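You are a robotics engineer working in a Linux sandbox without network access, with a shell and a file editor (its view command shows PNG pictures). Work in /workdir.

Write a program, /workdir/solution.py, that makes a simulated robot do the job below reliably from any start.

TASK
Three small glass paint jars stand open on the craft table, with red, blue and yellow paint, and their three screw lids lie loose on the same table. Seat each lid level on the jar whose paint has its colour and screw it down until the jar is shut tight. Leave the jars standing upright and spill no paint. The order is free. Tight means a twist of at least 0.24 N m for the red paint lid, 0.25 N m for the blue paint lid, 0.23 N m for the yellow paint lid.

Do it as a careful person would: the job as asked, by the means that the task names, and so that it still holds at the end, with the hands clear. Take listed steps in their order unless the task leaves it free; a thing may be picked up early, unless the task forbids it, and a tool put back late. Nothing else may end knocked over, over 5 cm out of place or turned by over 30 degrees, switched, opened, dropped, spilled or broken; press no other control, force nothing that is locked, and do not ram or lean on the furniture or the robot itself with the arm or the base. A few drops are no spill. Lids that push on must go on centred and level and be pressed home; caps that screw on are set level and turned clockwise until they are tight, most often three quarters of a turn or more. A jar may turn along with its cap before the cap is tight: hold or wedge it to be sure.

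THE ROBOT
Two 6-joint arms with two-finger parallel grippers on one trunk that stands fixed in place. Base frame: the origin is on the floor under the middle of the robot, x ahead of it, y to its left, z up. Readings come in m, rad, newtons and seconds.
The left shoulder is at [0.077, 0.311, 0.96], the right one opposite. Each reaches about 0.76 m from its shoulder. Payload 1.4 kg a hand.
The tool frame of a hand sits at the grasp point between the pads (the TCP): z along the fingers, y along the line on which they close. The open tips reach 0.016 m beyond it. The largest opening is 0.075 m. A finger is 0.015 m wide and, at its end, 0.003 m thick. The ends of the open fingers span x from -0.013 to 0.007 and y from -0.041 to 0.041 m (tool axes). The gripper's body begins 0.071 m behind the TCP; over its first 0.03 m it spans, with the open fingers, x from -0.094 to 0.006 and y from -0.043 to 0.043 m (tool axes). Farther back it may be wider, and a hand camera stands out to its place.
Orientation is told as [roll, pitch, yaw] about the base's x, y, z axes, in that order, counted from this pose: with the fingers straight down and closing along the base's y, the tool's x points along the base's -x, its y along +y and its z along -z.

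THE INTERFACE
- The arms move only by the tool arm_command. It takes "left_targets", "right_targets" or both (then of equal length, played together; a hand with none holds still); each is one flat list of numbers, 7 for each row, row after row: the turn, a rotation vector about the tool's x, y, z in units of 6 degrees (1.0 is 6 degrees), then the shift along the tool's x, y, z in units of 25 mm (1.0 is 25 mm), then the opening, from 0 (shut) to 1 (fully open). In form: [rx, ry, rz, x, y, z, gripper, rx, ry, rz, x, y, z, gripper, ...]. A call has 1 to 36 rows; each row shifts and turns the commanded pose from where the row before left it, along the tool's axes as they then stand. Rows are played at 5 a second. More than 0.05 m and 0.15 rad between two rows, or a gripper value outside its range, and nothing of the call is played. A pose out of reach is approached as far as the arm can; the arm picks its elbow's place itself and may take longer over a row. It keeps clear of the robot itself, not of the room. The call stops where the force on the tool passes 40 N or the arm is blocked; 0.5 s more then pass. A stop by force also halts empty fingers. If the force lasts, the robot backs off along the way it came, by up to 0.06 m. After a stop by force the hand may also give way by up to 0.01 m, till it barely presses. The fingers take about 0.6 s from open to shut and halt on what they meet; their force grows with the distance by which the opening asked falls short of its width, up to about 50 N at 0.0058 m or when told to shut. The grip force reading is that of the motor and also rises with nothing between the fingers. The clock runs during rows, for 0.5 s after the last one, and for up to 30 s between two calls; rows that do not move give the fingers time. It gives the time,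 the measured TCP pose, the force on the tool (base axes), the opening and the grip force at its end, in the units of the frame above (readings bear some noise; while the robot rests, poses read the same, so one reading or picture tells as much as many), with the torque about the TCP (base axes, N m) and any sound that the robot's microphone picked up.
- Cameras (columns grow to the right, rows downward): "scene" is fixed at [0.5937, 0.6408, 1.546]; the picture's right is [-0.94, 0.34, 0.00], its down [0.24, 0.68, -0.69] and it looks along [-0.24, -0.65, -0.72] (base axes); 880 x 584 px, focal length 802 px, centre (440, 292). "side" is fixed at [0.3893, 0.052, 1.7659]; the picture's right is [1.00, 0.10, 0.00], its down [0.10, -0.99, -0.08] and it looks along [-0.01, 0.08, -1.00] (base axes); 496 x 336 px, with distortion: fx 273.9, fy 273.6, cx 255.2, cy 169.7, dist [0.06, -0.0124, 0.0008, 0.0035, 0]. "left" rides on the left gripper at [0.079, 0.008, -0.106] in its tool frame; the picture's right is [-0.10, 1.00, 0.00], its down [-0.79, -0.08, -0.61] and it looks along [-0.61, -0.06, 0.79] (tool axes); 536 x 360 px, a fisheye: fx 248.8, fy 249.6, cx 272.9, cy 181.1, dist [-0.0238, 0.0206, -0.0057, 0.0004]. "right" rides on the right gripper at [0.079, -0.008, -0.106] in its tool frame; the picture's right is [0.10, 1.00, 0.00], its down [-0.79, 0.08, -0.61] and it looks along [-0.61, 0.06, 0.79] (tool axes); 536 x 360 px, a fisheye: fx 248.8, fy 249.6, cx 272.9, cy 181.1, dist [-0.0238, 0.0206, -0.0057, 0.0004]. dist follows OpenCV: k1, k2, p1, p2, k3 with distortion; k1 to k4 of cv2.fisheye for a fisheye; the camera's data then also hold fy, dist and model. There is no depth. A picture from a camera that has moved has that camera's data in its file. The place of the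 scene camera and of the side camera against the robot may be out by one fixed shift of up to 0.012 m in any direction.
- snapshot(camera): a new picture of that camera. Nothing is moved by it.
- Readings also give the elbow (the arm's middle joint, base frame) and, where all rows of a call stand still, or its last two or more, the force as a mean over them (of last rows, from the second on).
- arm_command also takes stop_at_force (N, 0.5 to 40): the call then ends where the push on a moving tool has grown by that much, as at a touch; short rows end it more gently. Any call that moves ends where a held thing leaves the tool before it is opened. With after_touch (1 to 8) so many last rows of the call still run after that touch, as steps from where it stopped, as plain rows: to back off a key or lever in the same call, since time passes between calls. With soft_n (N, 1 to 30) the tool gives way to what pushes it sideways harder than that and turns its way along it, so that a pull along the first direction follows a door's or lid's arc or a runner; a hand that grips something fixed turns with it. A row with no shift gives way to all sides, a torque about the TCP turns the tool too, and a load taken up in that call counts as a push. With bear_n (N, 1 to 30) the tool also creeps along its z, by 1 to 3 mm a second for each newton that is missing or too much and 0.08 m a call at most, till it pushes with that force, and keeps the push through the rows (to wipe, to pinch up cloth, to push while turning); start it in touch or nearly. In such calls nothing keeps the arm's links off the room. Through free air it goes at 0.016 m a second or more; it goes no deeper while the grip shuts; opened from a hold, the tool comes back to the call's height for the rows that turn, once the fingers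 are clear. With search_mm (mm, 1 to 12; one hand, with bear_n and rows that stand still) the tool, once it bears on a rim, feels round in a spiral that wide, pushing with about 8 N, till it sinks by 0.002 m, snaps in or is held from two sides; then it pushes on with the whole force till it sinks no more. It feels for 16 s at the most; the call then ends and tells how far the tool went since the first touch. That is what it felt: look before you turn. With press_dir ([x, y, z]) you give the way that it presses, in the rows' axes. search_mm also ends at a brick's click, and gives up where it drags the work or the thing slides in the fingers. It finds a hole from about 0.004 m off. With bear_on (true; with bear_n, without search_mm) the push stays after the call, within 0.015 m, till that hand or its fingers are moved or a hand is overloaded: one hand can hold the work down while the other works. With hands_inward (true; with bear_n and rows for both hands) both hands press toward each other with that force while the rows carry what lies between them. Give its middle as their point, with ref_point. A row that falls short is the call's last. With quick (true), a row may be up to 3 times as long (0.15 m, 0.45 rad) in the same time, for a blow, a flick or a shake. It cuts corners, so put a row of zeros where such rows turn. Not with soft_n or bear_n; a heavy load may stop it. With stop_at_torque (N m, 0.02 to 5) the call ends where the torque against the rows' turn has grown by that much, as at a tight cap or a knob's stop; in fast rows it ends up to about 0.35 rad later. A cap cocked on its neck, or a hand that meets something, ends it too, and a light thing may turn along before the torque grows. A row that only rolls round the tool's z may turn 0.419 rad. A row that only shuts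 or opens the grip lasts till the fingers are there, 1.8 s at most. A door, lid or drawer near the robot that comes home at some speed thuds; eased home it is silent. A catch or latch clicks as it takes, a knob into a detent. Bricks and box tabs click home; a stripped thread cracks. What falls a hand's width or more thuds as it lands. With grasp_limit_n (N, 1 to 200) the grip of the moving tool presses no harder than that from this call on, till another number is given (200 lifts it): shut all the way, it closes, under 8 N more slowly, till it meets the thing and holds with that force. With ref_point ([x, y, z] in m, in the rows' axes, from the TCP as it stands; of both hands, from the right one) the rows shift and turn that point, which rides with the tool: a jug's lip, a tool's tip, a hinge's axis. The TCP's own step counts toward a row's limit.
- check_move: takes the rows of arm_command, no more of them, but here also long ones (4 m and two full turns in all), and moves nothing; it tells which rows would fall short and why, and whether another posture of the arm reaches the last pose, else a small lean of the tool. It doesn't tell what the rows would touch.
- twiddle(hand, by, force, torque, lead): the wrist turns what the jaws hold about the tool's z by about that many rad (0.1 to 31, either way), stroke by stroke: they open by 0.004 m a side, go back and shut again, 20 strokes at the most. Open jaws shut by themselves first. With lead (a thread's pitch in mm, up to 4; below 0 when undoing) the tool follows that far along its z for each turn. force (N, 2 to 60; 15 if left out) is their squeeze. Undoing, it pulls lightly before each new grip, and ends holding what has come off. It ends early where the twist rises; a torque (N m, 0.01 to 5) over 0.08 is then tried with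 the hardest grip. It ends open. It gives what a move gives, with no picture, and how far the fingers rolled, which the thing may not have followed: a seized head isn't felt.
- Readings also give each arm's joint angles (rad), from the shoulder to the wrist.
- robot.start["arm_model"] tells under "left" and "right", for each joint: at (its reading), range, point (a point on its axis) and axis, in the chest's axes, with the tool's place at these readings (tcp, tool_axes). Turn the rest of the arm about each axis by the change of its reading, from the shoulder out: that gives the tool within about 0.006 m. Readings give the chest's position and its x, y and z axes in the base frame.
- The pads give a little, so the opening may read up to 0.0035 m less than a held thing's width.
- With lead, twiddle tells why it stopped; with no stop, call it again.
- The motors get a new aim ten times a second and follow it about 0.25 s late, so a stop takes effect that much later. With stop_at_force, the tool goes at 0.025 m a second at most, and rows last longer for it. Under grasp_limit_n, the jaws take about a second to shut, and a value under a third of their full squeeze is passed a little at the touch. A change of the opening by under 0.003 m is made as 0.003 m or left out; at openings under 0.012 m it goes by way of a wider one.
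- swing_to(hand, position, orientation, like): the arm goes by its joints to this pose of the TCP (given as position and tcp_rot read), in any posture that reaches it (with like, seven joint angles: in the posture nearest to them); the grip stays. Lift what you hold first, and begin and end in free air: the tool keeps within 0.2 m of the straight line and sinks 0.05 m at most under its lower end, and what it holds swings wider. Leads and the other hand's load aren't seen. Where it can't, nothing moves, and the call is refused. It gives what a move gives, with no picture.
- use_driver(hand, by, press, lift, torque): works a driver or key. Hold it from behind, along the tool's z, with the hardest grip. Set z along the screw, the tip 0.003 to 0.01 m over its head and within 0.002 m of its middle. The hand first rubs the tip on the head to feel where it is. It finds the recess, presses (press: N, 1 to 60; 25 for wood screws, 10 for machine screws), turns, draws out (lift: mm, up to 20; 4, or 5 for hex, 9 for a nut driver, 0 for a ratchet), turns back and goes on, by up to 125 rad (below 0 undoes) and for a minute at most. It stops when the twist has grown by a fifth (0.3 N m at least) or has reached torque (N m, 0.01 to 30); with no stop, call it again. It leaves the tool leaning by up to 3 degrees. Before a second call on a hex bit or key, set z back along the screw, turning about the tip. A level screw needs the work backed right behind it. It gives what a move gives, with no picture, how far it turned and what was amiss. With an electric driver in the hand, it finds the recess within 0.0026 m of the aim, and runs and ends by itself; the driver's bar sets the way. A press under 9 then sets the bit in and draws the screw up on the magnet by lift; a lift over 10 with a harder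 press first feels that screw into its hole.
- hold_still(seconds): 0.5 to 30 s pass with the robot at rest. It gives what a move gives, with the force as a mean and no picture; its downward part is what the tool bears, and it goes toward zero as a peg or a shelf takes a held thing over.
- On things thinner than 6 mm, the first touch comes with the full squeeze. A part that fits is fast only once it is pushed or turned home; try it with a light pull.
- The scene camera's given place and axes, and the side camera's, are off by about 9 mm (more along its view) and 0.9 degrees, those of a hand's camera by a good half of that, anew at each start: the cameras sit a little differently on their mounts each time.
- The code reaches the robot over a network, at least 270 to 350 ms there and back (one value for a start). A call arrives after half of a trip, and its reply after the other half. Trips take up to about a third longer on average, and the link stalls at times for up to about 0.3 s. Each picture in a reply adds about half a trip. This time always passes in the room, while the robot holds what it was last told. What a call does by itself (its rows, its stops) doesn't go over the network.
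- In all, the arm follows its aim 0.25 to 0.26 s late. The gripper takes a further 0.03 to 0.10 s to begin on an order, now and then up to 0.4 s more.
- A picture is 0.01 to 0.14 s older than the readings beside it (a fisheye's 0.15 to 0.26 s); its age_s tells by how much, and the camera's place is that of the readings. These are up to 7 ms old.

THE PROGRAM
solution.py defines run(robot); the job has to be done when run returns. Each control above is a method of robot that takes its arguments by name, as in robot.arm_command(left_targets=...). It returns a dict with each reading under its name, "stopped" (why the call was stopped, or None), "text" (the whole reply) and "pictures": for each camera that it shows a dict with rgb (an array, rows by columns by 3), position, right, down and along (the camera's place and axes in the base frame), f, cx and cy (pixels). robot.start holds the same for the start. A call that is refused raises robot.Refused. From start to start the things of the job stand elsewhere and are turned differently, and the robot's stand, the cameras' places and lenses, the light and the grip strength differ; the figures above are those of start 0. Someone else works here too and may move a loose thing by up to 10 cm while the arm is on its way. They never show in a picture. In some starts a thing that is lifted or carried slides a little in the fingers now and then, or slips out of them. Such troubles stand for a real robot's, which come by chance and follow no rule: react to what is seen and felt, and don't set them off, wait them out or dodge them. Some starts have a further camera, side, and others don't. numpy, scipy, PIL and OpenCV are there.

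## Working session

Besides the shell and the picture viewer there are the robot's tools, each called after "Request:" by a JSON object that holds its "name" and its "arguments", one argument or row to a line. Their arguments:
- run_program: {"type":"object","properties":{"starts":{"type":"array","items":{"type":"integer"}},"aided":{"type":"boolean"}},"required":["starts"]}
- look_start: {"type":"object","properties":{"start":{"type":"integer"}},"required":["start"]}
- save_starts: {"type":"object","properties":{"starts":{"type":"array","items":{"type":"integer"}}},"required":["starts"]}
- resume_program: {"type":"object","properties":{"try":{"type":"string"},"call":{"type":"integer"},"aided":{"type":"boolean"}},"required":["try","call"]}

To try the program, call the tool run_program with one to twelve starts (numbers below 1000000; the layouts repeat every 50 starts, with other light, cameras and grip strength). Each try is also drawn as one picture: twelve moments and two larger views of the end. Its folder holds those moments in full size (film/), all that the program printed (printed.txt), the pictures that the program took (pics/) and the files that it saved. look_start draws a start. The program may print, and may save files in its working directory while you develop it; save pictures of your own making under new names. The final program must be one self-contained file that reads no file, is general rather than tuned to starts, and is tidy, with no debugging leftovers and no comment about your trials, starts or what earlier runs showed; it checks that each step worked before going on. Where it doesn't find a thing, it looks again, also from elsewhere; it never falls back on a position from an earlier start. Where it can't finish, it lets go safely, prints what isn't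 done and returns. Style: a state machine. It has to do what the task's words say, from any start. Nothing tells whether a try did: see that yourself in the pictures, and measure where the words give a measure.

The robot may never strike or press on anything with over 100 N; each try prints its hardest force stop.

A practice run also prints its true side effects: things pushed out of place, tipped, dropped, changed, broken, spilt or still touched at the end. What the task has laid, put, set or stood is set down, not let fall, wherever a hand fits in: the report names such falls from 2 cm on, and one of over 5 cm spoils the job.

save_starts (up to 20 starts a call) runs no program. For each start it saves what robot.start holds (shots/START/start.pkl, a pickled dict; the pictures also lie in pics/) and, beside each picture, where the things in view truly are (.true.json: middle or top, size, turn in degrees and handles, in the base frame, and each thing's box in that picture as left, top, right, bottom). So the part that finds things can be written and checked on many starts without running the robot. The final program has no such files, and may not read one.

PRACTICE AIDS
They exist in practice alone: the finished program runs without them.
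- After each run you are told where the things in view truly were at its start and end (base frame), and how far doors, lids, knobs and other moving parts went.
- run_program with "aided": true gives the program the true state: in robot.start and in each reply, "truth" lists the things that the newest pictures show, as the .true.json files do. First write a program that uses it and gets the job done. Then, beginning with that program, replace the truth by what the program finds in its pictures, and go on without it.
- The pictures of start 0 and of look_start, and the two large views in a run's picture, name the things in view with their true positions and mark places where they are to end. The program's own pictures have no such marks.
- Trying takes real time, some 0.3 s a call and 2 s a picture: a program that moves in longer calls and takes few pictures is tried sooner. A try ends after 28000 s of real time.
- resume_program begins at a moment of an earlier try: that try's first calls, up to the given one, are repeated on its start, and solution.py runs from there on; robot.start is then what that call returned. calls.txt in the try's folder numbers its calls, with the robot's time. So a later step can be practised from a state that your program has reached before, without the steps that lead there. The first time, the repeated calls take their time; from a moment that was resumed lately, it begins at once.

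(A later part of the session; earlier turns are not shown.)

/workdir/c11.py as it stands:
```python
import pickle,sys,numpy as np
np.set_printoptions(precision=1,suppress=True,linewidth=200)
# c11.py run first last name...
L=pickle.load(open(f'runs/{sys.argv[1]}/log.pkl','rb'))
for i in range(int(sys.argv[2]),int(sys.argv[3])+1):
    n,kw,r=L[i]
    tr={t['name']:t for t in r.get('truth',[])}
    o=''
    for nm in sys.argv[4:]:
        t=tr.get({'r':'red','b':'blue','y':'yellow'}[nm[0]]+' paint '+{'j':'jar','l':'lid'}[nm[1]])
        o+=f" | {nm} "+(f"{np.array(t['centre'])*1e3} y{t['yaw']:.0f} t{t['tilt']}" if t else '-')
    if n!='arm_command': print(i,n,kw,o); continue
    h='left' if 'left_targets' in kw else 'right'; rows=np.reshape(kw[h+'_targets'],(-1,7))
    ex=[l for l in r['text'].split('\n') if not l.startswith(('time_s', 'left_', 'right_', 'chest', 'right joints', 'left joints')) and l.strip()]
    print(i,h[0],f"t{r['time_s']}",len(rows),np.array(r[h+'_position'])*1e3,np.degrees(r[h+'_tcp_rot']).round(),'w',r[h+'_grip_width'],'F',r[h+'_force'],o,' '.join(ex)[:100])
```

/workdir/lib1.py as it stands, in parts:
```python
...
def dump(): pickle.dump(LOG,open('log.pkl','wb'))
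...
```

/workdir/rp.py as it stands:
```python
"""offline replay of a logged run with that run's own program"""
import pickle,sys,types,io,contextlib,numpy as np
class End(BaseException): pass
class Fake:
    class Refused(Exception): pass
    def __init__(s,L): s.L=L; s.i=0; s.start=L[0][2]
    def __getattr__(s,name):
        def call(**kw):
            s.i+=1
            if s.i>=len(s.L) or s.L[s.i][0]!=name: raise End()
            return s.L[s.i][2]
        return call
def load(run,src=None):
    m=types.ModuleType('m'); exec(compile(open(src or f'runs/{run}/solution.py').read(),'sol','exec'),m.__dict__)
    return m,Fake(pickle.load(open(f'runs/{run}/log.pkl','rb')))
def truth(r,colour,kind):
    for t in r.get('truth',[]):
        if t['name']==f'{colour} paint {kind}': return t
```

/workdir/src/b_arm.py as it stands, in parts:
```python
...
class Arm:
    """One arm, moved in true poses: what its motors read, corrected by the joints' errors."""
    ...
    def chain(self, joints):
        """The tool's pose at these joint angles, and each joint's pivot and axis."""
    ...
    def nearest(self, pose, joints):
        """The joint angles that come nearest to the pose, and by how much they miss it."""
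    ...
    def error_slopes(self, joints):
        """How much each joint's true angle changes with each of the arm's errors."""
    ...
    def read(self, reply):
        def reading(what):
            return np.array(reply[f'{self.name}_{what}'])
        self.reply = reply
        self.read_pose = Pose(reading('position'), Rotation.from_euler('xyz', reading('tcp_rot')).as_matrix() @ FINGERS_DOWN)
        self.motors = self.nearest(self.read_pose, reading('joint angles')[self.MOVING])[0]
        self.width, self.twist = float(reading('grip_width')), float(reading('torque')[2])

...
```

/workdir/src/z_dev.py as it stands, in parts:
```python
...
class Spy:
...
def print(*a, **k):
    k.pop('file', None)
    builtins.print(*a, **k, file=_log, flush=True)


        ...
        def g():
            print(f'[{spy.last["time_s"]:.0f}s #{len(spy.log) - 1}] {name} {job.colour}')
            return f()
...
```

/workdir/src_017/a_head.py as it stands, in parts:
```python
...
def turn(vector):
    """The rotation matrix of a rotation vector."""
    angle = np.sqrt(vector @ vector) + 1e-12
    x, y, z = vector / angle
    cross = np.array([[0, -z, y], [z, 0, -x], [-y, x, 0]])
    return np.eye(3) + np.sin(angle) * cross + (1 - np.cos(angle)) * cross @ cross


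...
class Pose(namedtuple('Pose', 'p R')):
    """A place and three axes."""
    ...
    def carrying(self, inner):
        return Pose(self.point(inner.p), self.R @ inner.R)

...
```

```bash
cd /workdir; for s in 2 10 11 12 4 5; do echo "== $s"; grep -v "^\[\|^   \|^left\|^right\|^Done\|^Not done" runs/019_start$s/dev.txt | cut -c1-110 | sort | uniq -c | sort -rn | head -8; done; sed -n 1,40p runs/019_start12/dev.txt | cut -c1-200
```

```text
== 2
      8 seat_lid: the blue lid does not go over the neck
      6 move_jar: the fingers did not get down round the red jar
      5 recover: the left arm was stopped: stopped in row 6 (left hand): the force on the tool passed its limit at 41 
      4 recover: the left arm was stopped: stopped in row 6 (left hand): the force on the tool passed its limit at 42 
      3 recover: the left arm was stopped: stopped in row 7 (left hand): the force on the tool passed its limit at 40 
      3 recover: the left arm was stopped: stopped in row 5 (left hand): the force on the tool passed its limit at 41 
      2 recover: the left arm was stopped: stopped in row 7 (left hand): the force on the tool passed its limit at 42 
      2 recover: the left arm was stopped: stopped in row 6 (left hand): the force on the tool passed its limit at 40 
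== 10
      8 move_jar: the fingers did not get down round the blue jar
      6 hold_jar: the hand did not get down round the red jar
      2 seat_lid: the yellow lid does not go over the neck
      1 troubles {'yellow': 4, 'blue': 8, 'red': 6} cpu 57
      1 seat_lid: the yellow lid has slid in the fingers
      1 fetch_lid: the fingers did not get down round the yellow lid
== 11
      6 hold_jar: the hand did not get down round the red jar
      3 hold_jar: the hand did not get down round the blue jar
      2 seat_lid: the yellow lid does not go over the neck
      2 search: the yellow lid cannot be found
      2 search: the blue lid cannot be found
      1 troubles {'yellow': 10, 'blue': 10, 'red': 8} cpu 64
      1 seat_lid: the yellow jar cannot be made out
      1 seat_lid: the red lid does not go over the neck
== 12
      8 move_jar: the fingers did not get down round the red jar
      1 troubles {'yellow': 1, 'red': 8} cpu 46
      1 seat_lid: the yellow lid has slid in the fingers
== 4
      5 fetch_lid: the red lid cannot be made out
      4 hold_jar: the hand did not get down round the blue jar
      3 seat_lid: the blue jar cannot be made out
      1 troubles {'blue': 8, 'red': 8} cpu 68
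      1 seat_lid: the red lid does not go over the neck
      1 seat_lid: the red jar cannot be made out
      1 screw_lid: the left arm was stopped: stopped in row 4 (left hand): the held thing left the tool; the commanded
      1 fetch_lid: the red lid is not in the fingers
== 5
      8 hold_jar: the hand did not get down round the red jar
      2 seat_lid: the blue jar cannot be made out
      1 troubles {'blue': 4, 'red': 8} cpu 52
      1 seat_lid: the blue lid does not go over the neck
      1 move_jar: the fingers did not get down round the blue jar
[0s #0] survey None
[34s #17] bring_jar yellow
[34s #17] move_jar yellow
   look#20 r top 762.0 edge 372 | yl [ 1.7 -1.5  1.5] m0.04 v0.9 s1.02 | yj [ 1.2 -1.   1.6] m0.08 v1.0 s1.02 | Tjar [ 581. -136.  794.] y29.0 t0 | Tlid [ 560. -210.  767.] y-90.0 t0
   look#31 r top 762.4 edge 372 | yl [3.1 0.9 3.3] m0.06 v1.0 s0.95 | yj [1.7 1.3 2.7] m0.10 v1.0 s1.01 | Tjar [ 417. -153.  794.] y35.0 t0 | Tlid [ 560. -210.  767.] y-90.0 t0
[67s #31] fetch_lid yellow
   look#33 r top 761.8 edge 372 | yl [ 1.  -2.   1.6] m0.04 v1.0 s0.99 | yj  | Tjar [ 417. -153.  794.] y35.0 t0 | Tlid [ 560. -210.  767.] y-90.0 t0
   look#35 r top 761.2 edge 372 | yl [ 1.1 -0.9  1.1] m0.03 v1.0 s1.00 | yj  | Tjar [ 417. -153.  794.] y35.0 t0 | Tlid [ 560. -210.  767.] y-90.0 t0
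[84s #40] seat_lid yellow
   look#44 r top 760.1 edge 372 | yj [ 1.2 -0.2 -0.2] m0.06 v0.8 s0.97 | Tjar [ 417. -153.  794.] y35.0 t0 | Tlid [ 394. -163.  857.] y-77.0 t21
   slide [-3.8  0.  -3.1]
seat_lid: the yellow lid has slid in the fingers
[90s #44] recover yellow
[100s #50] fetch_lid yellow
   look#52 r top 759.9 edge 371 | yl [ 0.  -1.9  0.2] m0.04 v1.0 s0.99 | yj [ 1.5 -1.1  0. ] m0.09 v1.0 s0.98 | Tjar [ 417. -153.  794.] y35.0 t0 | Tlid [ 404. -241.  767.] y-91.0 t0
   look#54 r top 759.6 edge 371 | yl [ 0.3 -1.5 -0.2] m0.04 v1.0 s0.98 | yj [ 1.4 -0.6 -0.2] m0.13 v1.0 s0.98 | Tjar [ 417. -153.  794.] y35.0 t0 | Tlid [ 404. -241.  767.] y-91.0 t0
[116s #59] seat_lid yellow
   look#63 r top 759.6 edge 371 | yj [ 0.9 -0.7 -0.9] m0.04 v0.6 s1.00 | Tjar [ 417. -153.  794.] y35.0 t0 | Tlid [ 397. -163.  857.] y-6.0 t21
   slide [1.1 0.  0.8]
   look#72 r top 759.6 edge 371 | yc [ 1.6  0.2 -0.5] m0.04 v1.0 s1.02 | Tjar [ 418. -154.  794.] y36.0 t0 | Tlid [ 418. -154.  827.] y-4.0 t0
[138s #72] hold_jar yellow
   look#75 l top 760.4 edge 371 | yc [1.2 0.8 0.5] m0.14 v0.8 s1.02 | Tjar [ 418. -154.  794.] y36.0 t0 | Tlid [ 418. -154.  827.] y-4.0 t0
[157s #79] screw_lid yellow
   look#81 r top 760.7 edge 371 | yc [-0.6  1.7  0.2] m0.04 v1.0 s1.02 | Tjar [ 418. -154.  794.] y36.0 t0 | Tlid [ 418. -154.  827.] y-4.0 t0
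   stroke#87 turned 52 [0.09, 0.05] False (-56.0, 0, 0.827) (35.0, 0)
   stroke#92 turned 104 [0.09, 0.1] False (-108.0, 0, 0.826) (36.0, 0)
   stroke#97 turned 156 [0.11, 0.06] False (-160.0, 0, 0.825) (36.0, 0)
   stroke#103 turned 208 [0.04, 0.06] False (148.0, 0, 0.825) (36.0, 0)
   stroke#109 turned 260 [0.11, 0.38] False (98.0, 0, 0.824) (36.0, 0)
   stroke#116 turned 278 [0.39, 0.44, 0.61] True (85.0, 1, 0.824) (35.0, 1)
   stroke#121 turned 284 [0.53] True (85.0, 1, 0.824) (35.0, 1)
[232s #121] release_jar yellow
   look#126 l top 760.7 edge 371 | yc [0.1 2.5 0.2] m0.12 v0.9 s0.95 | Tjar [ 418. -156.  794.] y35.0 t0 | Tlid [ 418. -156.  824.] y85.0 t0
[241s #126] return_jar yellow
[241s #126] move_jar yellow
   look#129 r top 759.8 edge 368 | yc [ 0.2  1.  -0.9] m0.03 v1.0 s1.00 | Tjar [ 418. -156.  794.] y35.0 t0 | Tlid [ 418. -156.  824.] y85.0 t0
   look#141 r top 759.9 edge 368 | yc [-1.5  0.1 -0.3] m0.03 v1.0 s1.01 | Tjar [ 588. -141.  794.] y31.0 t0 | Tlid [ 588. -141.  824.] y82.0 t0
[272s #141] bring_jar blue
[272s #141] move_jar blue
   look#144 l top 760.1 edge 368 | bl  | bj [ 0.8 -0.   0.4] m0.09 v1.0 s1.01 | Tjar [590.   1. 794.] y-122.0 t0 | Tlid [510.  20. 767.] y-90.0 t0
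```

```bash
cd /workdir; cat > l1.py <<'E'
"""rest leads: summed aim against the readings"""
from rp import *
np.set_printoptions(precision=1,suppress=True,linewidth=200)
def series(run,name):
    m,f=load(run); arm=m.Arm(f,name); aim=arm.chain(arm.motors)[0]; q=arm.motors.copy(); mark=q.copy(); sg=np.zeros(6); out=[]
    for i,(n,kw,r) in enumerate(f.L):
        if n!='arm_command' or name+'_targets' not in kw: continue
        if r['stopped']: break
        rows=np.reshape(kw[name+'_targets'],(-1,7)); q0=q.copy()
        for row in rows:
            aim=aim.carrying(m.Pose(row[3:6]*0.025,m.turn(row[:3]*np.radians(6))))
            q=arm.nearest(aim,q)[0]; mv=np.abs(q-mark)>2e-3; sg=np.where(mv,np.sign(q-mark),sg); mark=np.where(mv,q,mark)
        arm.read(r)
        pose,piv,ax=arm.chain(arm.motors); J=np.cross(ax,pose.p-piv).T
        txt=[l for l in r['text'].split('\n') if not l.startswith(('time_s', 'left_', 'right_', 'chest', 'right joints', 'left joints')) and l.strip()]
        out.append(dict(i=i,res=q-arm.motors-sg*arm.LAG,sg=sg.copy(),J=J,p=pose.p,R=pose.R,ax=ax,n=len(rows),dq=np.abs(q-q0).max(),w=arm.width,txt=txt,q=q.copy()))
    return out
if __name__=='__main__':
    for d in series(sys.argv[1],sys.argv[2])[int(sys.argv[3]):int(sys.argv[4])]:
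        if d['dq']>0: print(d['i'],d['n'],(d['p']*1e3).round(),d['res']*1e3,d['J']@d['res']*1e3,' '.join(d['txt'])[:60])
E
python3 l1.py 019_start12 left 0 200 | awk 'NR<22 || NR%4==0' | head -48
```

```text
1 14 [ 249.  422. 1022.] [ 3.3  7.2 -0.  -5.8 -3.7  3.3] [ 2.3 -0.5 -1.8] 
10 13 [410.  87. 997.] [-1.6 -5.8  0.1  0.1  9.7  3.3] [0.9 1.9 2. ] 
12 11 [462. 151. 953.] [-1.7 -7.2  7.9 -8.8 -1.7 -3.5] [0.6 0.4 1. ] 
14 13 [495. 113. 953.] [-1.2 -0.4  3.  -3.1  3.4  3.3] [ 0.7  0.8 -0.7] 
16 10 [513. 101. 953.] [ 0.9 -2.3 -0.6 -3.1  1.7 -3.9] [ 0.7 -0.3  1.6] 
18 15 [ 249.  418. 1020.] [-2.4  4.3  4.1 -5.4 -1.8 -5.1] [ 0.5  0.7 -2. ] 
45 1 [ 248.  419. 1019.] [ 3.1  5.4 12.8 -5.4  0.7 -8.8] [-0.6 -0.6 -3.9] 
74 32 [ 410. -146.  844.] [-1.9 -1.1 -3.  -2.8 -4.6 -4.6] [ 1.2 -0.8  2.2] 
76 4 [ 410. -145.  816.] [  0.5   5.7  -4.3 -10.4   4.1  -6.5] [ 1.  -0.5  0.6] 
77 6 [ 409. -145.  774.] [-2.1 -0.6 -3.3  1.1 -0.9 -4.2] [ 1.5 -0.1  1.1] 
78 3 [ 410. -145.  766.] [ 0.6 -1.2 -1.5  6.1  3.3  1.4] [ 0.1 -0.  -0.2] 
125 9 [ 411. -146.  849.] [-0.  -2.8 -3.3  8.   6.2  8.9] [ 0.7 -0.1  1. ] 
127 32 [ 246.  419. 1020.] [ 2.5  6.2  2.2 -9.1  4.3  6. ] [ 1.8  0.9 -2. ] 
143 19 [589.   2. 868.] [-4.   0.8 10.2 -4.  -4.2 -3.5] [-0.4  2.4 -3.7] 
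145 2 [588.   8. 836.] [  0.2   5.8 -18.    9.    2.7  -0.6] [ 1.9 -0.6  2.1] 
146 6 [586.   7. 795.] [ -2.6  10.9 -12.6   2.9  -3.2  -7.7] [ 1.7  0.6 -2.2] 
147 1 [585.   6. 793.] [ -2.3   8.1 -12.3  -0.2   6.7  -6.7] [ 3.3  1.3 -0.4] 
149 2 [583.   7. 795.] [-3.2 -9.3  4.4  0.7  6.6 -4.2] [1.7 2.8 3.8] 
150 7 [559.  71. 794.] [-2.5 -4.3 -9.1 -0.4 -2.8 -6.5] [ 4.  -0.5  5.3] 
151 7 [488. 108. 794.] [ -2.4 -10.    1.5 -13.2   3.   -3.9] [4.4 0.  5.4] 
152 7 [415. 128. 794.] [  0.6  -5.2 -11.7 -18.3  -3.2  -5.6] [ 8.5 -4.7  6.9] 
156 6 [411. 125. 870.] [  2.2   3.2   3.1 -10.2   2.2  -4.5] [ 0.7 -0.7 -1.1] 
163 1 [499.  25. 776.] [-2.   2.1 -3.  -5.6 -1.2 -5.2] [ 2.1 -0.1 -0. ] 
168 6 [460. 120. 870.] [-0.7  2.8  0.1 -6.   3.2  4.2] [ 1.4  0.1 -1. ] 
173 4 [401. 129. 841.] [ -4.6  -1.6   4.  -10.3  -0.4   3. ] [1.4 1.  0.6] 
178 3 [405. 128. 870.] [-4.7  2.8  3.5 -9.5 -5.9  3.2] [ 1.1  0.2 -1.6] 
190 5 [418. 124. 838.] [ -0.7  -3.8  12.1 -12.   -7.    3.1] [-0.6 -0.8 -1. ] 
196 8 [413. 125. 836.] [-0.7 -3.8  3.2 -6.4  1.7  3.7] [1.1 0.2 0.5] 
202 9 [415. 124. 839.] [-1.  -0.4  1.4 -5.1  1.8 -1.8] [ 0.9  0.4 -0.4] 
208 9 [414. 124. 836.] [-1.3  1.6 -2.9  1.2  0.1  0.9] [0.8 0.3 0. ] 
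214 9 [412. 125. 835.] [-0.4  0.2  0.1 -2.   0.4  4.2] [ 0.6  0.  -0.2] 
220 9 [411. 124. 835.] [ -1.   -3.8   8.3 -12.5  -0.7   4.1] [ 0.8  0.  -0.5] 
225 3 [416. 122. 834.] [  1.8  -8.5   2.2  13.2   6.7 -47.2] [-4.3  2.3  2.8] 
232 3 [414. 122. 872.] [ 1.8 -0.2 -2.  -4.3  2.3 -2.7] [ 1.2 -0.6  0.2] 
241 7 [419. 122. 800.] [-1.8  7.  -8.  -2.1  6.9 -2.2] [ 3.2  0.6 -0.2] 
246 7 [552.  40. 809.] [ -1.6  -4.4 -11.9 -20.4   2.6   4.4] [ 8.4 -3.2  8.6] 
252 6 [624. 158. 874.] [  0.2 -12.4  -6.5  13.5   1.   -1.4] [-0.6  0.3  8. ] 
258 3 [624. 161. 885.] [  3.1   2.3  12.6 -10.2  -1.7   1.4] [-0.9 -2.  -4.7] 
264 3 [623. 158. 880.] [  1.2  11.  -12.4   7.9   4.5   1. ] [-0.1  0.  -2.7] 
270 3 [622. 160. 881.] [ 2.4  7.3 -4.8 -2.8 -0.7  0.8] [ 0.7 -1.7 -2.3] 
276 3 [620. 158. 876.] [ -1.3  15.2 -34.1  14.   -7.6   1.2] [ 2.7 -1.3  1.7] 
282 3 [620. 158. 879.] [ -0.2   9.3 -11.4  -0.5  -6.6   2. ] [ 1.5 -1.5 -1.4] 
288 3 [621. 157. 880.] [-1.3 11.9 -5.5 -3.3 -6.1 -1.1] [ 0.9 -0.5 -4.6] 
294 3 [620. 158. 873.] [ 1.4  1.3 -6.4 -0.3  5.7  1.3] [ 1.3 -0.2  1.4] 
300 16 [ 241.  416. 1022.] [ -4.    4.1  11.1 -15.6   1.7  -5.8] [ 1.   2.1 -3.7] 
```

```bash
cd /workdir; python3 c11.py 019_start12 252 262 rj | cut -c1-220; echo; grep -n -B3 -m2 "did not get down" runs/019_start5/dev.txt | cut -c1-200;  grep -n -B3 -m1 "did not get down" runs/019_start11/dev.txt | cut -c1-200
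```

```text
252 l t487.9 6 [623.7 157.9 873.7] [  0. -30. -14.] w 0.0696 F [6.1, -1.8, 0.1]  | rj [620. 147. 794.] y169 t0 
253 snapshot {'camera': 'left'}  | rj [620. 147. 794.] y169 t0
254 l t490.0 3 [621.7 156.8 851.9] [ -0. -29. -15.] w 0.0696 F [-1.2, 0.7, 0.5]  | rj [620. 147. 794.] y169 t0 
255 l t492.2 7 [623.6 156.2 810.6] [ -0. -30. -15.] w 0.0697 F [-10.8, 1.9, 1.0]  | rj [620. 147. 794.] y169 t0 
256 r t493.3 1 [ 256.8 -428.7 1020.1] [-1. -1.  1.] w 0.0747 F [3.5, -0.8, 1.9]  | rj [620. 147. 794.] y169 t0 
257 l t495.1 5 [625.9 162.6 876.5] [ -0. -30. -14.] w 0.0696 F [11.9, -2.4, -1.2]  | rj [620. 147. 794.] y167 t0 
258 l t498.7 3 [624.2 160.5 885.3] [  1. -30. -15.] w 0.0696 F [-6.0, 1.6, -0.1]  | rj [620. 147. 794.] y167 t0 
259 snapshot {'camera': 'left'}  | rj [620. 147. 794.] y167 t0
260 l t501.0 4 [620.7 158.5 850. ] [  0. -29. -15.] w 0.0696 F [2.4, -0.5, 1.3]  | rj [620. 147. 794.] y167 t0 
261 l t503.2 7 [623.6 157.1 812.7] [  0. -30. -15.] w 0.0696 F [-7.2, 1.8, 0.7]  | rj [620. 147. 794.] y167 t0 
262 r t504.2 1 [ 256.3 -430.6 1020. ] [-1. -1.  1.] w 0.0747 F [0.4, 1.0, 0.1]  | rj [620. 147. 794.] y167 t0 

71-   look#241 l top 758.4 edge 265 | rc [-3.9  3.5 -1.6] m0.07 v1.0 s1.01 | Tjar [322. 325. 794.] y121.0 t0 | Tlid [322. 325. 827.] y-64.0 t0
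72-[450s #241] hold_jar red
73-   look#245 r top 758.2 edge 265 | rc [-4.2  3.3 -0.9] m0.20 v1.0 s1.02 | Tjar [322. 325. 794.] y121.0 t0 | Tlid [322. 325. 827.] y-64.0 t0
74:hold_jar: the hand did not get down round the red jar
75-[466s #246] recover red
76-[469s #248] hold_jar red
77-   look#250 r top 758.1 edge 265 | rc [-3.6  2.8 -1.2] m0.22 v1.0 s1.00 | Tjar [322. 325. 794.] y121.0 t0 | Tlid [322. 325. 827.] y-64.0 t0
78:hold_jar: the hand did not get down round the red jar
44-   look#143 l top 757.6 edge 376 | bc [ 3.2 10.  -2.1] m0.04 v1.0 s1.02 | Tjar [426.  76. 794.] y43.0 t0 | Tlid [426.  76. 827.] y-44.0 t0
45-[276s #143] hold_jar blue
46-   look#146 r top 758.0 edge 375 | bc [ 1.1 11.7 -1.9] m0.12 v0.8 s1.00 | Tjar [426.  76. 794.] y43.0 t0 | Tlid [426.  76. 827.] y-44.0 t0
47:hold_jar: the hand did not get down round the blue jar
```

```bash
cd /workdir; python3 l1.py 019_start12 left 0 400 | awk '$1>=252 && $1<=273'; python3 c11.py 019_start5 243 251 rj | cut -c1-200; python3 l1.py 019_start5 right 0 400 | awk '$1>=242 && $1<=256'
```

```text
252 6 [624. 158. 874.] [  0.2 -12.4  -6.5  13.5   1.   -1.4] [-0.6  0.3  8. ] 
254 3 [622. 157. 852.] [-1.4 -2.2 -0.7 -0.1  4.  -2.2] [0.8 1.5 1.5] 
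255 7 [624. 156. 811.] [-0.5  6.6 -2.4 -0.7  0.1  2.9] [-0.1  0.2 -2.9] 
257 5 [626. 163. 876.] [ 0.7 -4.4 -5.   1.2 -2.2 -4.6] [ 1.  -0.9  4.1] 
258 3 [624. 161. 885.] [  3.1   2.3  12.6 -10.2  -1.7   1.4] [-0.9 -2.  -4.7] 
260 4 [621. 159. 850.] [  3.3   6.8 -13.8   5.2   5.1   4.1] [ 1.1 -1.5  0.3] 
261 7 [624. 157. 813.] [  0.8  13.1 -11.    3.9   3.5   3.6] [ 0.2 -0.1 -4. ] 
263 4 [625. 163. 876.] [-1.2  0.5 -7.4  1.  -0.3 -2. ] [1.5 0.4 2.1] 
264 3 [623. 158. 880.] [  1.2  11.  -12.4   7.9   4.5   1. ] [-0.1  0.  -2.7] 
266 3 [621. 156. 850.] [ -0.3   6.9 -13.    5.7   4.3   0.4] [ 1.3  0.5 -0. ] 
267 7 [622. 156. 809.] [ 1.4 11.4 -8.3  1.8 -1.6  1.9] [-0.1 -1.2 -3.8] 
269 5 [624. 163. 875.] [  0.9   2.2 -14.3   3.4  -1.8  -4.4] [ 2.  -1.1  3.2] 
270 3 [622. 160. 881.] [ 2.4  7.3 -4.8 -2.8 -0.7  0.8] [ 0.7 -1.7 -2.3] 
272 3 [622. 157. 850.] [-0.2  3.9 -4.8  2.   0.2  2.7] [ 0.3 -0.  -0.7] 
273 7 [620. 156. 806.] [ -2.5  11.1 -11.    0.1   3.    1.6] [ 1.8  1.5 -2.6] 
243 r t462.3 36 [307.5 324.2 893.5] [  1. -74.  48.] w 0.0751 F [-0.4, 0.6, 1.4]  | rj [322. 325. 794.] y121 t0 
244 r t463.4 1 [308.1 324.6 878.8] [  1. -74.  48.] w 0.0751 F [0.9, 0.7, 2.2]  | rj [322. 325. 794.] y121 t0 
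245 snapshot {'camera': 'right'}  | rj [322. 325. 794.] y121 t0
246 r t466.2 7 [312.9 326.2 845.8] [  2. -74.  47.] w 0.0751 F [-4.2, -9.9, 3.0]  | rj [322. 325. 794.] y121 t0 
247 l t467.2 1 [ 258.5  417.8 1023.1] [-2. -3. -2.] w 0.0606 F [1.3, 0.1, -0.8]  | rj [322. 325. 794.] y121 t0 
248 r t469.3 6 [310.9 324.8 940.6] [  4. -76.  46.] w 0.0751 F [0.7, 0.1, -4.2]  | rj [322. 325. 794.] y121 t0 
249 r t472.4 6 [312.5 321.7 876.5] [  1. -74.  48.] w 0.0751 F [-2.1, -4.8, 3.1]  | rj [322. 325. 794.] y121 t0 
250 snapshot {'camera': 'right'}  | rj [322. 325. 794.] y121 t0
251 r t475.0 6 [314.1 324.3 844.2] [  2. -74.  47.] w 0.0751 F [-2.2, -6.3, 2.7]  | rj [322. 325. 794.] y121 t0 
243 36 [308. 324. 894.] [-2.3  2.6 -6.4  3.5 -0.9 -2.4] [1.6 0.3 0.3] 
244 1 [308. 325. 879.] [ 3.4  4.9 -6.3  1.  -1.8 -2.7] [-2.   1.8 -0.8] 
246 7 [313. 326. 846.] [-3.3 -1.2  0.4  4.6  0.1  0.2] [ 1.9 -1.3 -0.3] 
248 6 [311. 325. 941.] [ -1.5   0.1 -10.3   3.2  -5.1  -1.1] [0.8 1.6 3.8] 
249 6 [312. 322. 876.] [  0.5   6.6 -11.8   1.5  10.1  -3.2] [1.7 0.9 0.6] 
251 6 [314. 324. 844.] [-1.9 -0.9  1.7  0.7  7.6 -2.8] [ 2.2 -1.7 -0.1] 
253 6 [313. 325. 939.] [ -1.5 -11.1   9.   -3.7  -2.7   3.8] [ 0.1 -1.   3.9] 
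254 6 [315. 323. 876.] [ 2.4 -2.1  8.7 -5.9  9.8 -0.3] [-0.5 -1.5 -0.9] 
256 6 [315. 323. 839.] [ 0.1 -8.6 10.6 -3.5  3.1 -1.4] [ 0.  -1.5  1.9] 
```

```bash
cd /workdir; cat > l2.py <<'E'
from l1 import *
import glob,os
if not os.path.exists('v/l2.pkl'):
    S=[]
    for run in sorted(glob.glob('runs/019*')+glob.glob('runs/017*')):
        run=run[5:]; m,f=load(run)
        for name in ('left','right'):
            arm=m.Arm(f,name); s=series(run,name)
            for d in s: d['tau']=arm.error_slopes(d['q'])[[1,2,3],[6,7,8]]; d['raw']=d['res']+d['sg']*arm.LAG
            S.append((run,name,s))
    pickle.dump(S,open('v/l2.pkl','wb'))
S=pickle.load(open('v/l2.pkl','rb'))
np.set_printoptions(precision=2)
free=lambda d: d['dq']>0.02 and (d['w']>0.054 or 0.02<d['w']<0.035 or (0.041<d['w']<0.045 and d['p'][2]>0.85)) and d['p'][2]>0.785 and np.abs(d['raw']).max()<0.06
D=[d for _,_,s in S for d in s if free(d)]
print(len(D))
raw=np.array([d['raw'] for d in D])*1e3; sg=np.array([d['sg'] for d in D]); tau=np.array([d['tau'] for d in D])
print('tau',np.percentile(tau,[5,50,95],axis=0))
C=[]
for j in range(6):
    t=np.abs(tau[:,j-1]) if 1<=j<=3 else np.abs(tau[:,0])
    A=np.c_[sg[:,j],sg[:,j]*t,np.ones(len(D)),t]; c=np.linalg.lstsq(A,raw[:,j],rcond=None)[0]; C.append(c)
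    c0=np.linalg.lstsq(A[:,:1],raw[:,j],rcond=None)[0]
    print(j,c,'sd',(raw[:,j]-A@c).std().round(2),'plain',c0,(raw[:,j]-A[:,:1]@c0).std().round(2))
# per start scale of the lag
for run,name,s in S:
    X=[d for d in s if free(d)]; r=np.array([d['raw'] for d in X])*1e3; g=np.array([d['sg'] for d in X])
    fit=np.array([np.linalg.lstsq(np.c_[g[:,j],np.ones(len(X))],r[:,j],rcond=None)[0] for j in range(6)])
    print(run,name[0],len(X),fit[:,0].round(1),fit[:,1].round(1))
E
python3 l2.py
```

```text
1562
tau [[ 4.29  3.67 -0.09]
 [ 7.71  4.71  0.37]
 [11.75  5.51  1.59]]
0 [ 4.19 -0.24 -4.33  0.45] sd 5.7 plain [2.53] 5.84
1 [ 3.24  1.03  2.92 -0.5 ] sd 7.15 plain [10.84] 7.61
2 [ 3.9   0.48  7.08 -1.19] sd 11.93 plain [6.12] 11.95
3 [ 4.24  2.78 -1.22 -2.23] sd 10.71 plain [6.14] 10.86
4 [ 4.92 -0.14 -4.47  0.42] sd 4.87 plain [4.] 5.0
5 [ 3.3   0.02 -4.2   0.43] sd 5.19 plain [3.68] 5.3
017_start1 l 59 [ 2.5 11.9  5.9  5.2  4.4  3.6] [ 0.1  1.2 -1.4 -3.  -0.1  0.2]
017_start1 r 108 [ 3.7 10.6  8.1 11.7  6.1  5.6] [-0.6 -0.5  3.9  6.4 -3.2 -3.2]
017_start10 l 40 [ 2.4 12.1  6.5  4.   3.9  4. ] [-0.7  3.2 -6.3  1.8 -1.9  1.3]
017_start10 r 74 [ 2.9 14.1  4.9  4.   3.9  3.1] [-1.7 -3.6  3.7 -5.8 -0.7 -1.4]
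017_start11 l 81 [ 2.2 12.8  5.7  5.3  3.8  4.3] [-2.   0.1 -1.4 -0.4 -1.8 -0.3]
017_start11 r 22 [ 3.9 13.7  8.1  7.   5.4  4.3] [ -1.7   3.  -10.4   0.5  -2.5  -2.4]
017_start12 l 74 [ 2.6 12.3  8.   3.8  2.8  4.1] [-1.4  0.5 -5.2  4.3 -1.2 -0.4]
017_start12 r 42 [ 1.7 12.4  8.1  7.8  3.5  2.4] [-2.1  0.8 -5.1  3.1  0.1 -0.3]
017_start2 l 41 [2.7 9.1 6.4 4.6 4.8 5.2] [-1.   4.  -8.9  2.  -3.  -2.8]
017_start2 r 54 [2.6 9.2 7.1 6.3 4.4 2.8] [-0.2  1.6 -5.6  1.3 -0.9 -0.6]
017_start3 l 70 [ 1.8 12.4  7.9  5.1  3.3  3.3] [-1.2  1.6 -1.9 -3.3 -0.6  1.5]
017_start3 r 58 [ 1.5 11.3  7.6  5.8  2.7  2.8] [ 1.2  1.1 -5.4  0.9 -0.3 -0.9]
019_start10 l 52 [ 1.8 10.9  8.4  6.3  2.9  4.7] [-1.4 -2.5 -3.7  4.3  0.2  0.2]
019_start10 r 143 [ 0.9 10.4  3.1  6.   2.8  0.9] [ 7.9 -8.4 13.5 -2.4  0.4 -3.1]
019_start11 l 56 [0.6 8.8 3.5 5.9 3.1 2.4] [-0.7  2.9 -8.9  1.9 -0.2 -0. ]
019_start11 r 30 [3.4 9.7 2.8 5.3 3.7 3.6] [-0.1 -0.5 -4.2 -3.5 -2.8 -0.7]
019_start12 l 75 [ 2.2 13.7  7.7  5.2  2.2  4.1] [-0.5  2.5 -4.1 -2.  -0.3  0.2]
019_start12 r 44 [ 2.4 10.4  5.8  4.6  3.4  3.8] [-1.3 -1.2 -1.1 -0.   1.1 -0.3]
019_start2 l 139 [ 2.4 11.1  5.9  6.2  4.8  3.7] [ -9.   -0.3  15.4 -19.4  -6.7   0.6]
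019_start2 r 35 [3.2 8.8 6.9 5.1 5.  3.9] [ 1.2  0.1 -2.3  0.9 -0.2  1.1]
019_start4 l 39 [1.1 9.5 6.8 5.5 2.9 4.5] [ 1.3 -1.2  1.2 -4.4 -1.4  1.8]
019_start4 r 66 [2.5 9.2 5.6 4.1 2.5 4.4] [ 1.2  3.9  4.3 -9.1  2.   3. ]
019_start5 l 79 [2.  9.  6.4 4.3 4.3 2.9] [ -8.7   5.1   7.9 -17.   -2.9  -8. ]
019_start5 r 81 [ 2.9 10.1  7.4  4.6  2.9  3.8] [-0.3 -2.   2.4 -0.4  1.9  0.3]
```

```bash
cd /workdir; cat > l3.py <<'E'
import pickle,numpy as np
np.set_printoptions(precision=2,suppress=True,linewidth=200)
S=pickle.load(open('v/l2.pkl','rb'))
free=lambda d: d['dq']>0.004 and (d['w']>0.054 or 0.02<d['w']<0.035 or (0.041<d['w']<0.045 and d['p'][2]>0.85)) and d['p'][2]>0.785 and np.abs(d['raw']).max()<0.08
def ev(A,B,gi,gp):
    E=[]
    for run,name,s in S:
        off=np.zeros(6); drag=np.zeros(6)
        for d in s:
            if not free(d): continue
            lag=A+B*np.r_[0,np.abs(d['tau']),0,0]
            miss=d['raw']-d['sg']*lag-off-drag
            if d['n']<=10: E.append(d['J']@miss*1e3)
            drag=gp*(drag+miss); off=off+gi*miss
    E=np.array(E); n=np.linalg.norm(E,axis=1)
    return E.std(0),np.percentile(n,[50,90,99])
A0=np.array([2.8,11.5,7.5,5.7,5.3,4.8])*1e-3
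A1=np.array([2.5,3.2,4.2,4.2,4.0,3.8])*1e-3; B1=np.array([0,1.03,0.48,2.8,0,0])*1e-3
print('old',*ev(A0,0,0.5,0))
for gi,gp in ((0,0),(0.1,0),(0.2,0),(0.3,0),(0.5,0),(0.7,0),(1,0),(0.1,0.2),(0.1,0.4),(0.2,0.2)):
    print(gi,gp,*ev(A1,B1,gi,gp))
for k in (0.8,0.9,1.1,1.2): print('scale',k,*ev(A1*k,B1*k,0.3,0))
E
python3 l3.py; python3 l1.py 019_start5 left 0 400 | awk '{print}' | awk -F'[][]' '{split($4,a," "); if ((a[1]>6||a[1]<-6) && !s) {s=1; print prev2; print prev; print} prev2=prev; prev=$0}'; grep -v "^\[\|^   look\|^   stroke\|^   slide" runs/019_start5/dev.txt | head; grep "^   #" runs/019_start{2,10}/dev.txt | cut -c1-260 | head
```

```text
old [2.12 1.4  1.96] [ 1.89  4.49 10.74]
0 0 [3.95 1.83 2.55] [ 2.59  6.22 20.34]
0.1 0 [2.52 1.4  1.78] [ 1.65  4.35 14.23]
0.2 0 [2.29 1.35 1.67] [ 1.57  3.9  12.44]
0.3 0 [2.2  1.34 1.65] [ 1.59  3.81 11.82]
0.5 0 [2.14 1.36 1.69] [ 1.62  3.92 11.06]
0.7 0 [2.15 1.41 1.76] [ 1.69  4.1  10.73]
1 0 [2.26 1.53 1.93] [ 1.87  4.4  11.59]
0.1 0.2 [2.32 1.33 1.72] [ 1.65  4.14 13.07]
0.1 0.4 [2.18 1.32 1.71] [ 1.65  4.23 11.63]
0.2 0.2 [2.15 1.31 1.65] [ 1.56  3.94 11.4 ]
scale 0.8 [2.26 1.34 1.97] [ 1.86  4.21 12.08]
scale 0.9 [2.22 1.34 1.74] [ 1.68  3.83 11.96]
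scale 1.1 [2.19 1.35 1.73] [ 1.64  4.03 11.52]
scale 1.2 [2.19 1.38 1.95] [ 1.86  4.26 11.59]
15 13 [372. 121. 952.] [-0.5 -6.7  7.7 -6.8  0.8 -1.8] [-0.1  0.4  0.3] 
17 10 [413. 100. 953.] [-0.2  3.6 -4.5  1.9  2.4  2.5] [ 0.8 -0.1 -0. ] 
19 14 [ 261.  418. 1016.] [-9.2  2.2 -2.7  8.2  0.1 -9. ] [-2.2  1.7  0.4] 
   #59 left hand out of reach, approached as far as the arm can: row 3 (row 3: the arm would meet the robot's body; short by 0.003 m and 0.0 rad)
seat_lid: the blue jar cannot be made out
seat_lid: the blue lid does not go over the neck
seat_lid: the blue jar cannot be made out
hold_jar: the hand did not get down round the red jar
hold_jar: the hand did not get down round the red jar
hold_jar: the hand did not get down round the red jar
hold_jar: the hand did not get down round the red jar
hold_jar: the hand did not get down round the red jar
hold_jar: the hand did not get down round the red jar
runs/019_start2/dev.txt:   #423 stops so far: 1, the hardest at 43 N | stopped in row 9 (left hand): the force on the tool passed its limit at 43 N (the readings are from after the stop); the commanded pose is now the measured one
runs/019_start2/dev.txt:   #424 stops so far: 1, the hardest at 43 N
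runs/019_start2/dev.txt:   #425 stops so far: 1, the hardest at 43 N
runs/019_start2/dev.txt:   #426 stops so far: 2, the hardest at 43 N | stopped in row 6 (left hand): the force on the tool passed its limit at 41 N (the readings are from after the stop); the commanded pose is now the measured one
runs/019_start2/dev.txt:   #427 stops so far: 2, the hardest at 43 N
runs/019_start2/dev.txt:   #428 stops so far: 2, the hardest at 43 N
runs/019_start2/dev.txt:   #429 stops so far: 3, the hardest at 43 N | stopped in row 6 (left hand): the force on the tool passed its limit at 42 N (the readings are from after the stop); the commanded pose is now the measured one
runs/019_start2/dev.txt:   #430 stops so far: 3, the hardest at 43 N
runs/019_start2/dev.txt:   #431 stops so far: 3, the hardest at 43 N
runs/019_start2/dev.txt:   #432 stops so far: 4, the hardest at 43 N | stopped in row 5 (left hand): the force on the tool passed its limit at 41 N (the readings are from after the stop); the commanded pose is now the measured one
```

```bash
cd /workdir; python3 c11.py 019_start2 416 428 rj rl | cut -c1-230; python3 ev.py 019_start11 019_start4 019_start5 019_start10 019_start12 019_start2 | cut -c1-160
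```

```text
416 l t761.3 3 [306.5 157.2 848. ] [  1. -28. -32.] w 0.0428 F [-2.6, 2.7, 2.7]  | rj [314. 152. 795.] y116 t3 | rl [313. 155. 840.] y-102 t22 
417 l t763.1 5 [307.3 156.3 842.7] [  1. -16. -32.] w 0.0428 F [-2.3, 2.1, -0.4]  | rj [313. 153. 794.] y116 t0 | rl [313. 154. 833.] y-101 t10 
418 l t765.1 5 [309.9 154.4 839.2] [  1.  -5. -32.] w 0.0428 F [-5.9, 3.9, -0.5]  | rj [314. 154. 794.] y116 t1 | rl [314. 154. 827.] y-100 t1 
419 l t766.6 3 [310.4 154.6 838.4] [  1.  -5. -31.] w 0.0428 F [2.1, -1.7, 7.4]  | rj [314. 154. 794.] y116 t1 | rl [314. 153. 827.] y-100 t1 
420 l t768.5 5 [307.3 158.  863.6] [  1.  -5. -31.] w 0.0428 F [-0.6, 0.1, -4.0]  | rj [311. 156. 818.] y116 t1 | rl [311. 156. 851.] y-100 t1 
421 r t769.5 1 [ 273.  -418.3 1028.1] [-4. -6. 11.] w 0.0705 F [-1.4, -0.9, -0.9]  | rj [311. 156. 818.] y116 t1 | rl [311. 156. 851.] y-100 t1 
422 l t772.2 9 [374.1 197.2 832.8] [  1.  -6. -19.] w 0.0428 F [-1.6, -0.2, 29.9]  | rj [379. 196. 794.] y129 t0 | rl [379. 196. 827.] y-88 t0 
423 l t774.6 15 [363.4 200.7 838.6] [  1.  -3. -19.] w 0.0428 F [-1.6, 0.2, 6.5]  | rj [365. 200. 795.] y129 t3 | rl [367. 200. 828.] y-88 t3 stops so far: 1, the hardest at 43 N stopped in row 9 (left hand): the force on the tool
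424 r t775.8 1 [ 274.7 -417.7 1028.4] [-5. -6. 12.] w 0.0705 F [3.3, -3.2, 2.8]  | rj [365. 200. 795.] y129 t3 | rl [367. 200. 828.] y-88 t3 stops so far: 1, the hardest at 43 N
425 l t778.3 8 [393.5 198.4 830.5] [  1.  -9. -19.] w 0.0428 F [-7.0, 2.2, 36.8]  | rj [399. 197. 794.] y129 t0 | rl [399. 197. 827.] y-88 t0 stops so far: 1, the hardest at 43 N
426 l t780.4 15 [384.3 200.3 837.8] [  1.  -7. -19.] w 0.0428 F [0.5, -0.3, 5.8]  | rj [387. 200. 795.] y129 t3 | rl [389. 200. 828.] y-88 t3 stops so far: 2, the hardest at 43 N stopped in row 6 (left hand): the force on the tool
427 r t781.5 1 [ 276.1 -417.1 1028.1] [-5. -6. 12.] w 0.0705 F [1.1, -1.7, 1.1]  | rj [387. 200. 795.] y129 t3 | rl [389. 200. 828.] y-88 t3 stops so far: 2, the hardest at 43 N
428 l t783.9 8 [388.2 199.6 829.4] [  1.  -7. -18.] w 0.0428 F [-6.3, 1.8, 37.7]  | rj [395. 198. 794.] y130 t1 | rl [395. 198. 827.] y-87 t1 stops so far: 2, the hardest at 43 N
== 019_start11
  #44 slide yellow paint lid [3. 1. 8.] w0.0428 z0.88 t22
  #68 slide yellow paint lid [4. 3. 6.] w0.0426 z0.876 t22
  #73 slide yellow paint lid [-2.  0. -3.] w0.0426 z0.835 t10
  #78 slide yellow paint lid [-1. -4.  2.] w0.0426 z0.774 t0
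  #93 slide yellow paint lid [3. 4. 7.] w0.0428 z0.877 t22
  #97 slide yellow paint lid [-2. -5. -5.] w0.0428 z0.772 t0
  #113 slide blue paint jar [ 1. -4.  1.] w0.0512 z0.794 t1
  #132 slide blue paint lid [-0.  4.  1.] w0.0428 z0.877 t22
  #214 slide red paint lid [ 2. -3.  1.] w0.0426 z0.78 t1
  #235 slide red paint lid [-4.  1. -1.] w0.0426 z0.88 t21
  tilt yellow paint jar max (50, 9) n1 first #50
  tilt yellow paint lid max (277, 90) n122 first #277
== 019_start4
  #404 slide blue paint lid [-8. -0. -1.] w0.0339 z0.824 t1
  tilt red paint lid max (292, 90) n148 first #292
  tilt blue paint jar max (336, 7) n1 first #336
== 019_start5
  #167 slide blue paint lid [-7.  5.  1.] w0.0426 z0.88 t23
  #177 slide blue paint lid [ 5. -4. -1.] w0.0426 z0.776 t0
  #192 slide blue paint lid [-8.  5.  1.] w0.0426 z0.881 t22
  #196 slide blue paint lid [ 6. -5.  0.] w0.0426 z0.777 t0
  #286 slide blue paint lid [ 3.  4. -2.] w0.0426 z0.881 t23
== 019_start10
  #25 slide yellow paint jar [-5.  1. -6.] w0.051 z0.794 t0
  #73 slide yellow paint lid [-4. -3.  3.] w0.0426 z0.779 t1
  #88 slide yellow paint lid [4. 1. 0.] w0.0426 z0.883 t22
  #97 slide yellow paint lid [-4. -2.  3.] w0.0424 z0.782 t1
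  #246 slide red paint lid [0. 3. 3.] w0.0426 z0.876 t23
  #306 slide yellow paint lid [ 5.  3. -1.] w0.0424 z0.876 t23
== 019_start12
  #151 slide blue paint jar [0. 4. 1.] w0.0513 z0.794 t1
  #247 slide blue paint jar [-1. -3. -1.] w0.0506 z0.804 t0
== 019_start2
  #119 slide yellow paint jar [ -6.  -1. -12.] w0.0484 z0.794 t1
  #382 slide red paint jar [ -2.   3. -21.] w0.0381 z0.795 t3
  #422 slide red paint lid [2. 0. 7.] w0.0428 z0.827 t0
  #423 slide red paint lid [-1. -0. -5.] w0.0428 z0.828 t3
  #425 slide red paint lid [ 2. -0.  7.] w0.0428 z0.827 t0
  #426 slide red paint lid [-2.  1. -6.] w0.0428 z0.828 t3
  #428 slide red paint lid [ 3. -1.  7.] w0.0428 z0.827 t1
  #429 slide red paint lid [-4.  1. -7.] w0.0428 z0.828 t4
  #431 slide red paint lid [4. 1. 7.] w0.0428 z0.827 t1
  #432 slide red paint lid [-3. -1. -6.] w0.0428 z0.828 t3
  #434 slide red paint lid [ 2. -0.  6.] w0.0426 z0.827 t0
  #435 slide red paint lid [-3. -1. -6.] w0.0426 z0.828 t3
  #439 slide red paint lid [ 2. -1.  6.] w0.0426 z0.827 t0
  #440 slide red paint lid [-3. -0. -6.] w0.0426 z0.828 t3
  #442 slide red paint lid [4. 0. 7.] w0.0426 z0.827 t0
  #443 slide red paint lid [-3.  0. -7.] w0.0426 z0.828 t3
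  #445 slide red paint lid [3. 0. 7.] w0.0426 z0.827 t0
  #446 slide red paint lid [-3. -1. -6.] w0.0426 z0.828 t3
  #448 slide red paint lid [3. 0. 6.] w0.0426 z0.827 t0
  #449 slide red paint lid [-3. -0. -6.] w0.0426 z0.828 t3
  #451 slide red paint lid [4. 1. 6.] w0.0426 z0.827 t0
  #452 slide red paint lid [-3.  0. -6.] w0.0426 z0.828 t3
  #454 slide red paint lid [ 3. -1.  7.] w0.0426 z0.827 t0
  #455 slide red paint lid [-4.  0. -6.] w0.0426 z0.828 t3
  #457 slide red paint lid [3. 1. 7.] w0.0426 z0.827 t1
```

```bash
cd /workdir; python3 c11.py 019_start4 278 294 rj rl | cut -c1-220; grep -v "^   look\|^   stroke" runs/019_start4/dev.txt | sed -n 8,60p | cut -c1-150 | tr '\n' ';'
```

```text
278 l t516.7 12 [328.2 419.1 785.7] [ 3. -4. 36.] w 0.0426 F [0.5, -1.6, 2.2]  | rj [309. 336. 794.] y144 t0 | rl [332. 420. 775.] y-51 t1 
279 l t518.3 4 [326.9 419.  778.1] [ 3. -3. 36.] w 0.0426 F [-0.4, 1.5, 4.5]  | rj [309. 336. 794.] y144 t0 | rl [330. 422. 768.] y-51 t1 
280 l t519.5 1 [326.2 418.4 776.5] [ 3. -3. 36.] w 0.0597 F [-1.0, 0.1, 2.3]  | rj [309. 336. 794.] y144 t0 | rl [330. 422. 767.] y-51 t0 
281 l t521.8 7 [328.3 422.7 873.5] [ 4. -3. 36.] w 0.0597 F [4.1, 1.6, -2.0]  | rj [309. 336. 794.] y144 t0 | rl [330. 422. 767.] y-51 t0 
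282 l t522.8 1 [330.4 425.7 877.5] [ 4. -3. 36.] w 0.0597 F [-3.3, -1.7, -0.6]  | rj [309. 336. 794.] y144 t0 | rl [330. 422. 767.] y-51 t0 
283 l t525.8 4 [325.1 425.3 871.8] [ 3. -4. 37.] w 0.0597 F [3.5, 0.6, -0.2]  | rj [309. 336. 794.] y144 t0 | rl [330. 422. 767.] y-51 t0 
284 snapshot {'camera': 'left'}  | rj [309. 336. 794.] y144 t0 | rl [330. 422. 767.] y-51 t0
285 l t528.3 5 [321.5 424.4 807.6] [ 3. -4. 37.] w 0.0597 F [1.4, 0.8, 4.0]  | rj [309. 336. 794.] y144 t0 | rl [330. 422. 767.] y-51 t0 
286 snapshot {'camera': 'left'}  | rj [309. 336. 794.] y144 t0 | rl [330. 422. 767.] y-51 t0
287 l t530.5 4 [322.7 420.5 777. ] [ 1. -3. 37.] w 0.0597 F [-0.4, -0.2, 1.7]  | rj [309. 336. 794.] y144 t0 | rl [340. 404. 782.] y37 t90 
288 l t531.5 1 [322.4 425.6 777. ] [ 3. -4. 37.] w 0.0597 F [0.9, -0.9, -0.9]  | rj [309. 336. 794.] y144 t0 | rl [338. 408. 782.] y39 t90 
289 l t533.0 1 [323.  426.5 777.8] [ 3. -5. 37.] w 0.0141 F [1.1, 0.3, -0.7]  | rj [309. 336. 794.] y144 t0 | rl [324. 426. 782.] y40 t90 
290 r t534.0 1 [ 278.7 -410.4 1012.6] [ 6. -9.  2.] w 0.0702 F [3.0, -0.9, 2.8]  | rj [309. 336. 794.] y144 t0 | rl [324. 426. 782.] y40 t90 
291 l t535.2 1 [323.2 426.9 777.6] [ 3. -5. 37.] w 0.0321 F [2.9, 0.9, -0.5]  | rj [309. 336. 794.] y144 t0 | rl [331. 432. 782.] y-141 t90 
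292 l t537.4 7 [322.3 429.3 870.5] [ 3. -3. 38.] w 0.0321 F [-1.0, -0.2, -2.0]  | rj [309. 336. 794.] y144 t0 | rl [331. 432. 782.] y-141 t90 
293 l t540.8 8 [388.7 290.2 978.3] [ 2. -8. -1.] w 0.0747 F [-5.2, -0.4, -4.2]  | rj [309. 336. 794.] y144 t0 | rl [331. 432. 782.] y-141 t90 
294 snapshot {'camera': 'left'}  | rj [309. 336. 794.] y144 t0 | rl [331. 432. 782.] y-141 t90
[124s #61] screw_lid yellow;[214s #115] release_jar yellow;[224s #120] return_jar yellow;[224s #120] move_jar yellow;[252s #134] bring_jar blue;[252s #134] move_jar blue;[282s #150] fetch_lid blue;[306s #161] seat_lid blue;seat_lid: the blue jar cannot be made out;[312s #165] recover blue;[323s #171] search blue;[326s #173] fetch_lid blue;[342s #182] seat_lid blue;seat_lid: the blue jar cannot be made out;[350s #186] recover blue;[362s #192] search blue;[366s #194] fetch_lid blue;[382s #203] seat_lid blue;seat_lid: the blue jar cannot be made out;[391s #207] recover blue;[404s #213] search blue;[409s #215] bring_jar red;[409s #215] move_jar red;[434s #230] fetch_lid red;[453s #241] seat_lid red;   #243 left hand out of reach, approached as far as the arm can: row 6 (row 6: the arm would meet the robot's body; short by 0.01 m and 0.052 rad);seat_lid: the red jar cannot be made out;[459s #245] recover red;[470s #251] search red;[480s #257] fetch_lid red;[496s #266] seat_lid red;   slide [0. 0. 0.];seat_lid: the red lid does not go over the neck;[512s #276] recover red;[523s #282] fetch_lid red;fetch_lid: the red lid is not in the fingers;[533s #289] recover red;[537s #292] search red;[544s #296] fetch_lid red;fetch_lid: the red lid cannot be made out;[550s #298] recover red;[552s #300] search red;[561s #305] fetch_lid red;fetch_lid: the red lid cannot be made out;[566s #307] recover red;[569s #309]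 search red;[576s #313] fetch_lid red;fetch_lid: the red lid cannot be made out;[582s #315] recover red;[585s #317] search red;[592s #321] fetch_lid blue;[609s #330] seat_lid blue;   slide [-0.5  0.  -0.4];
```

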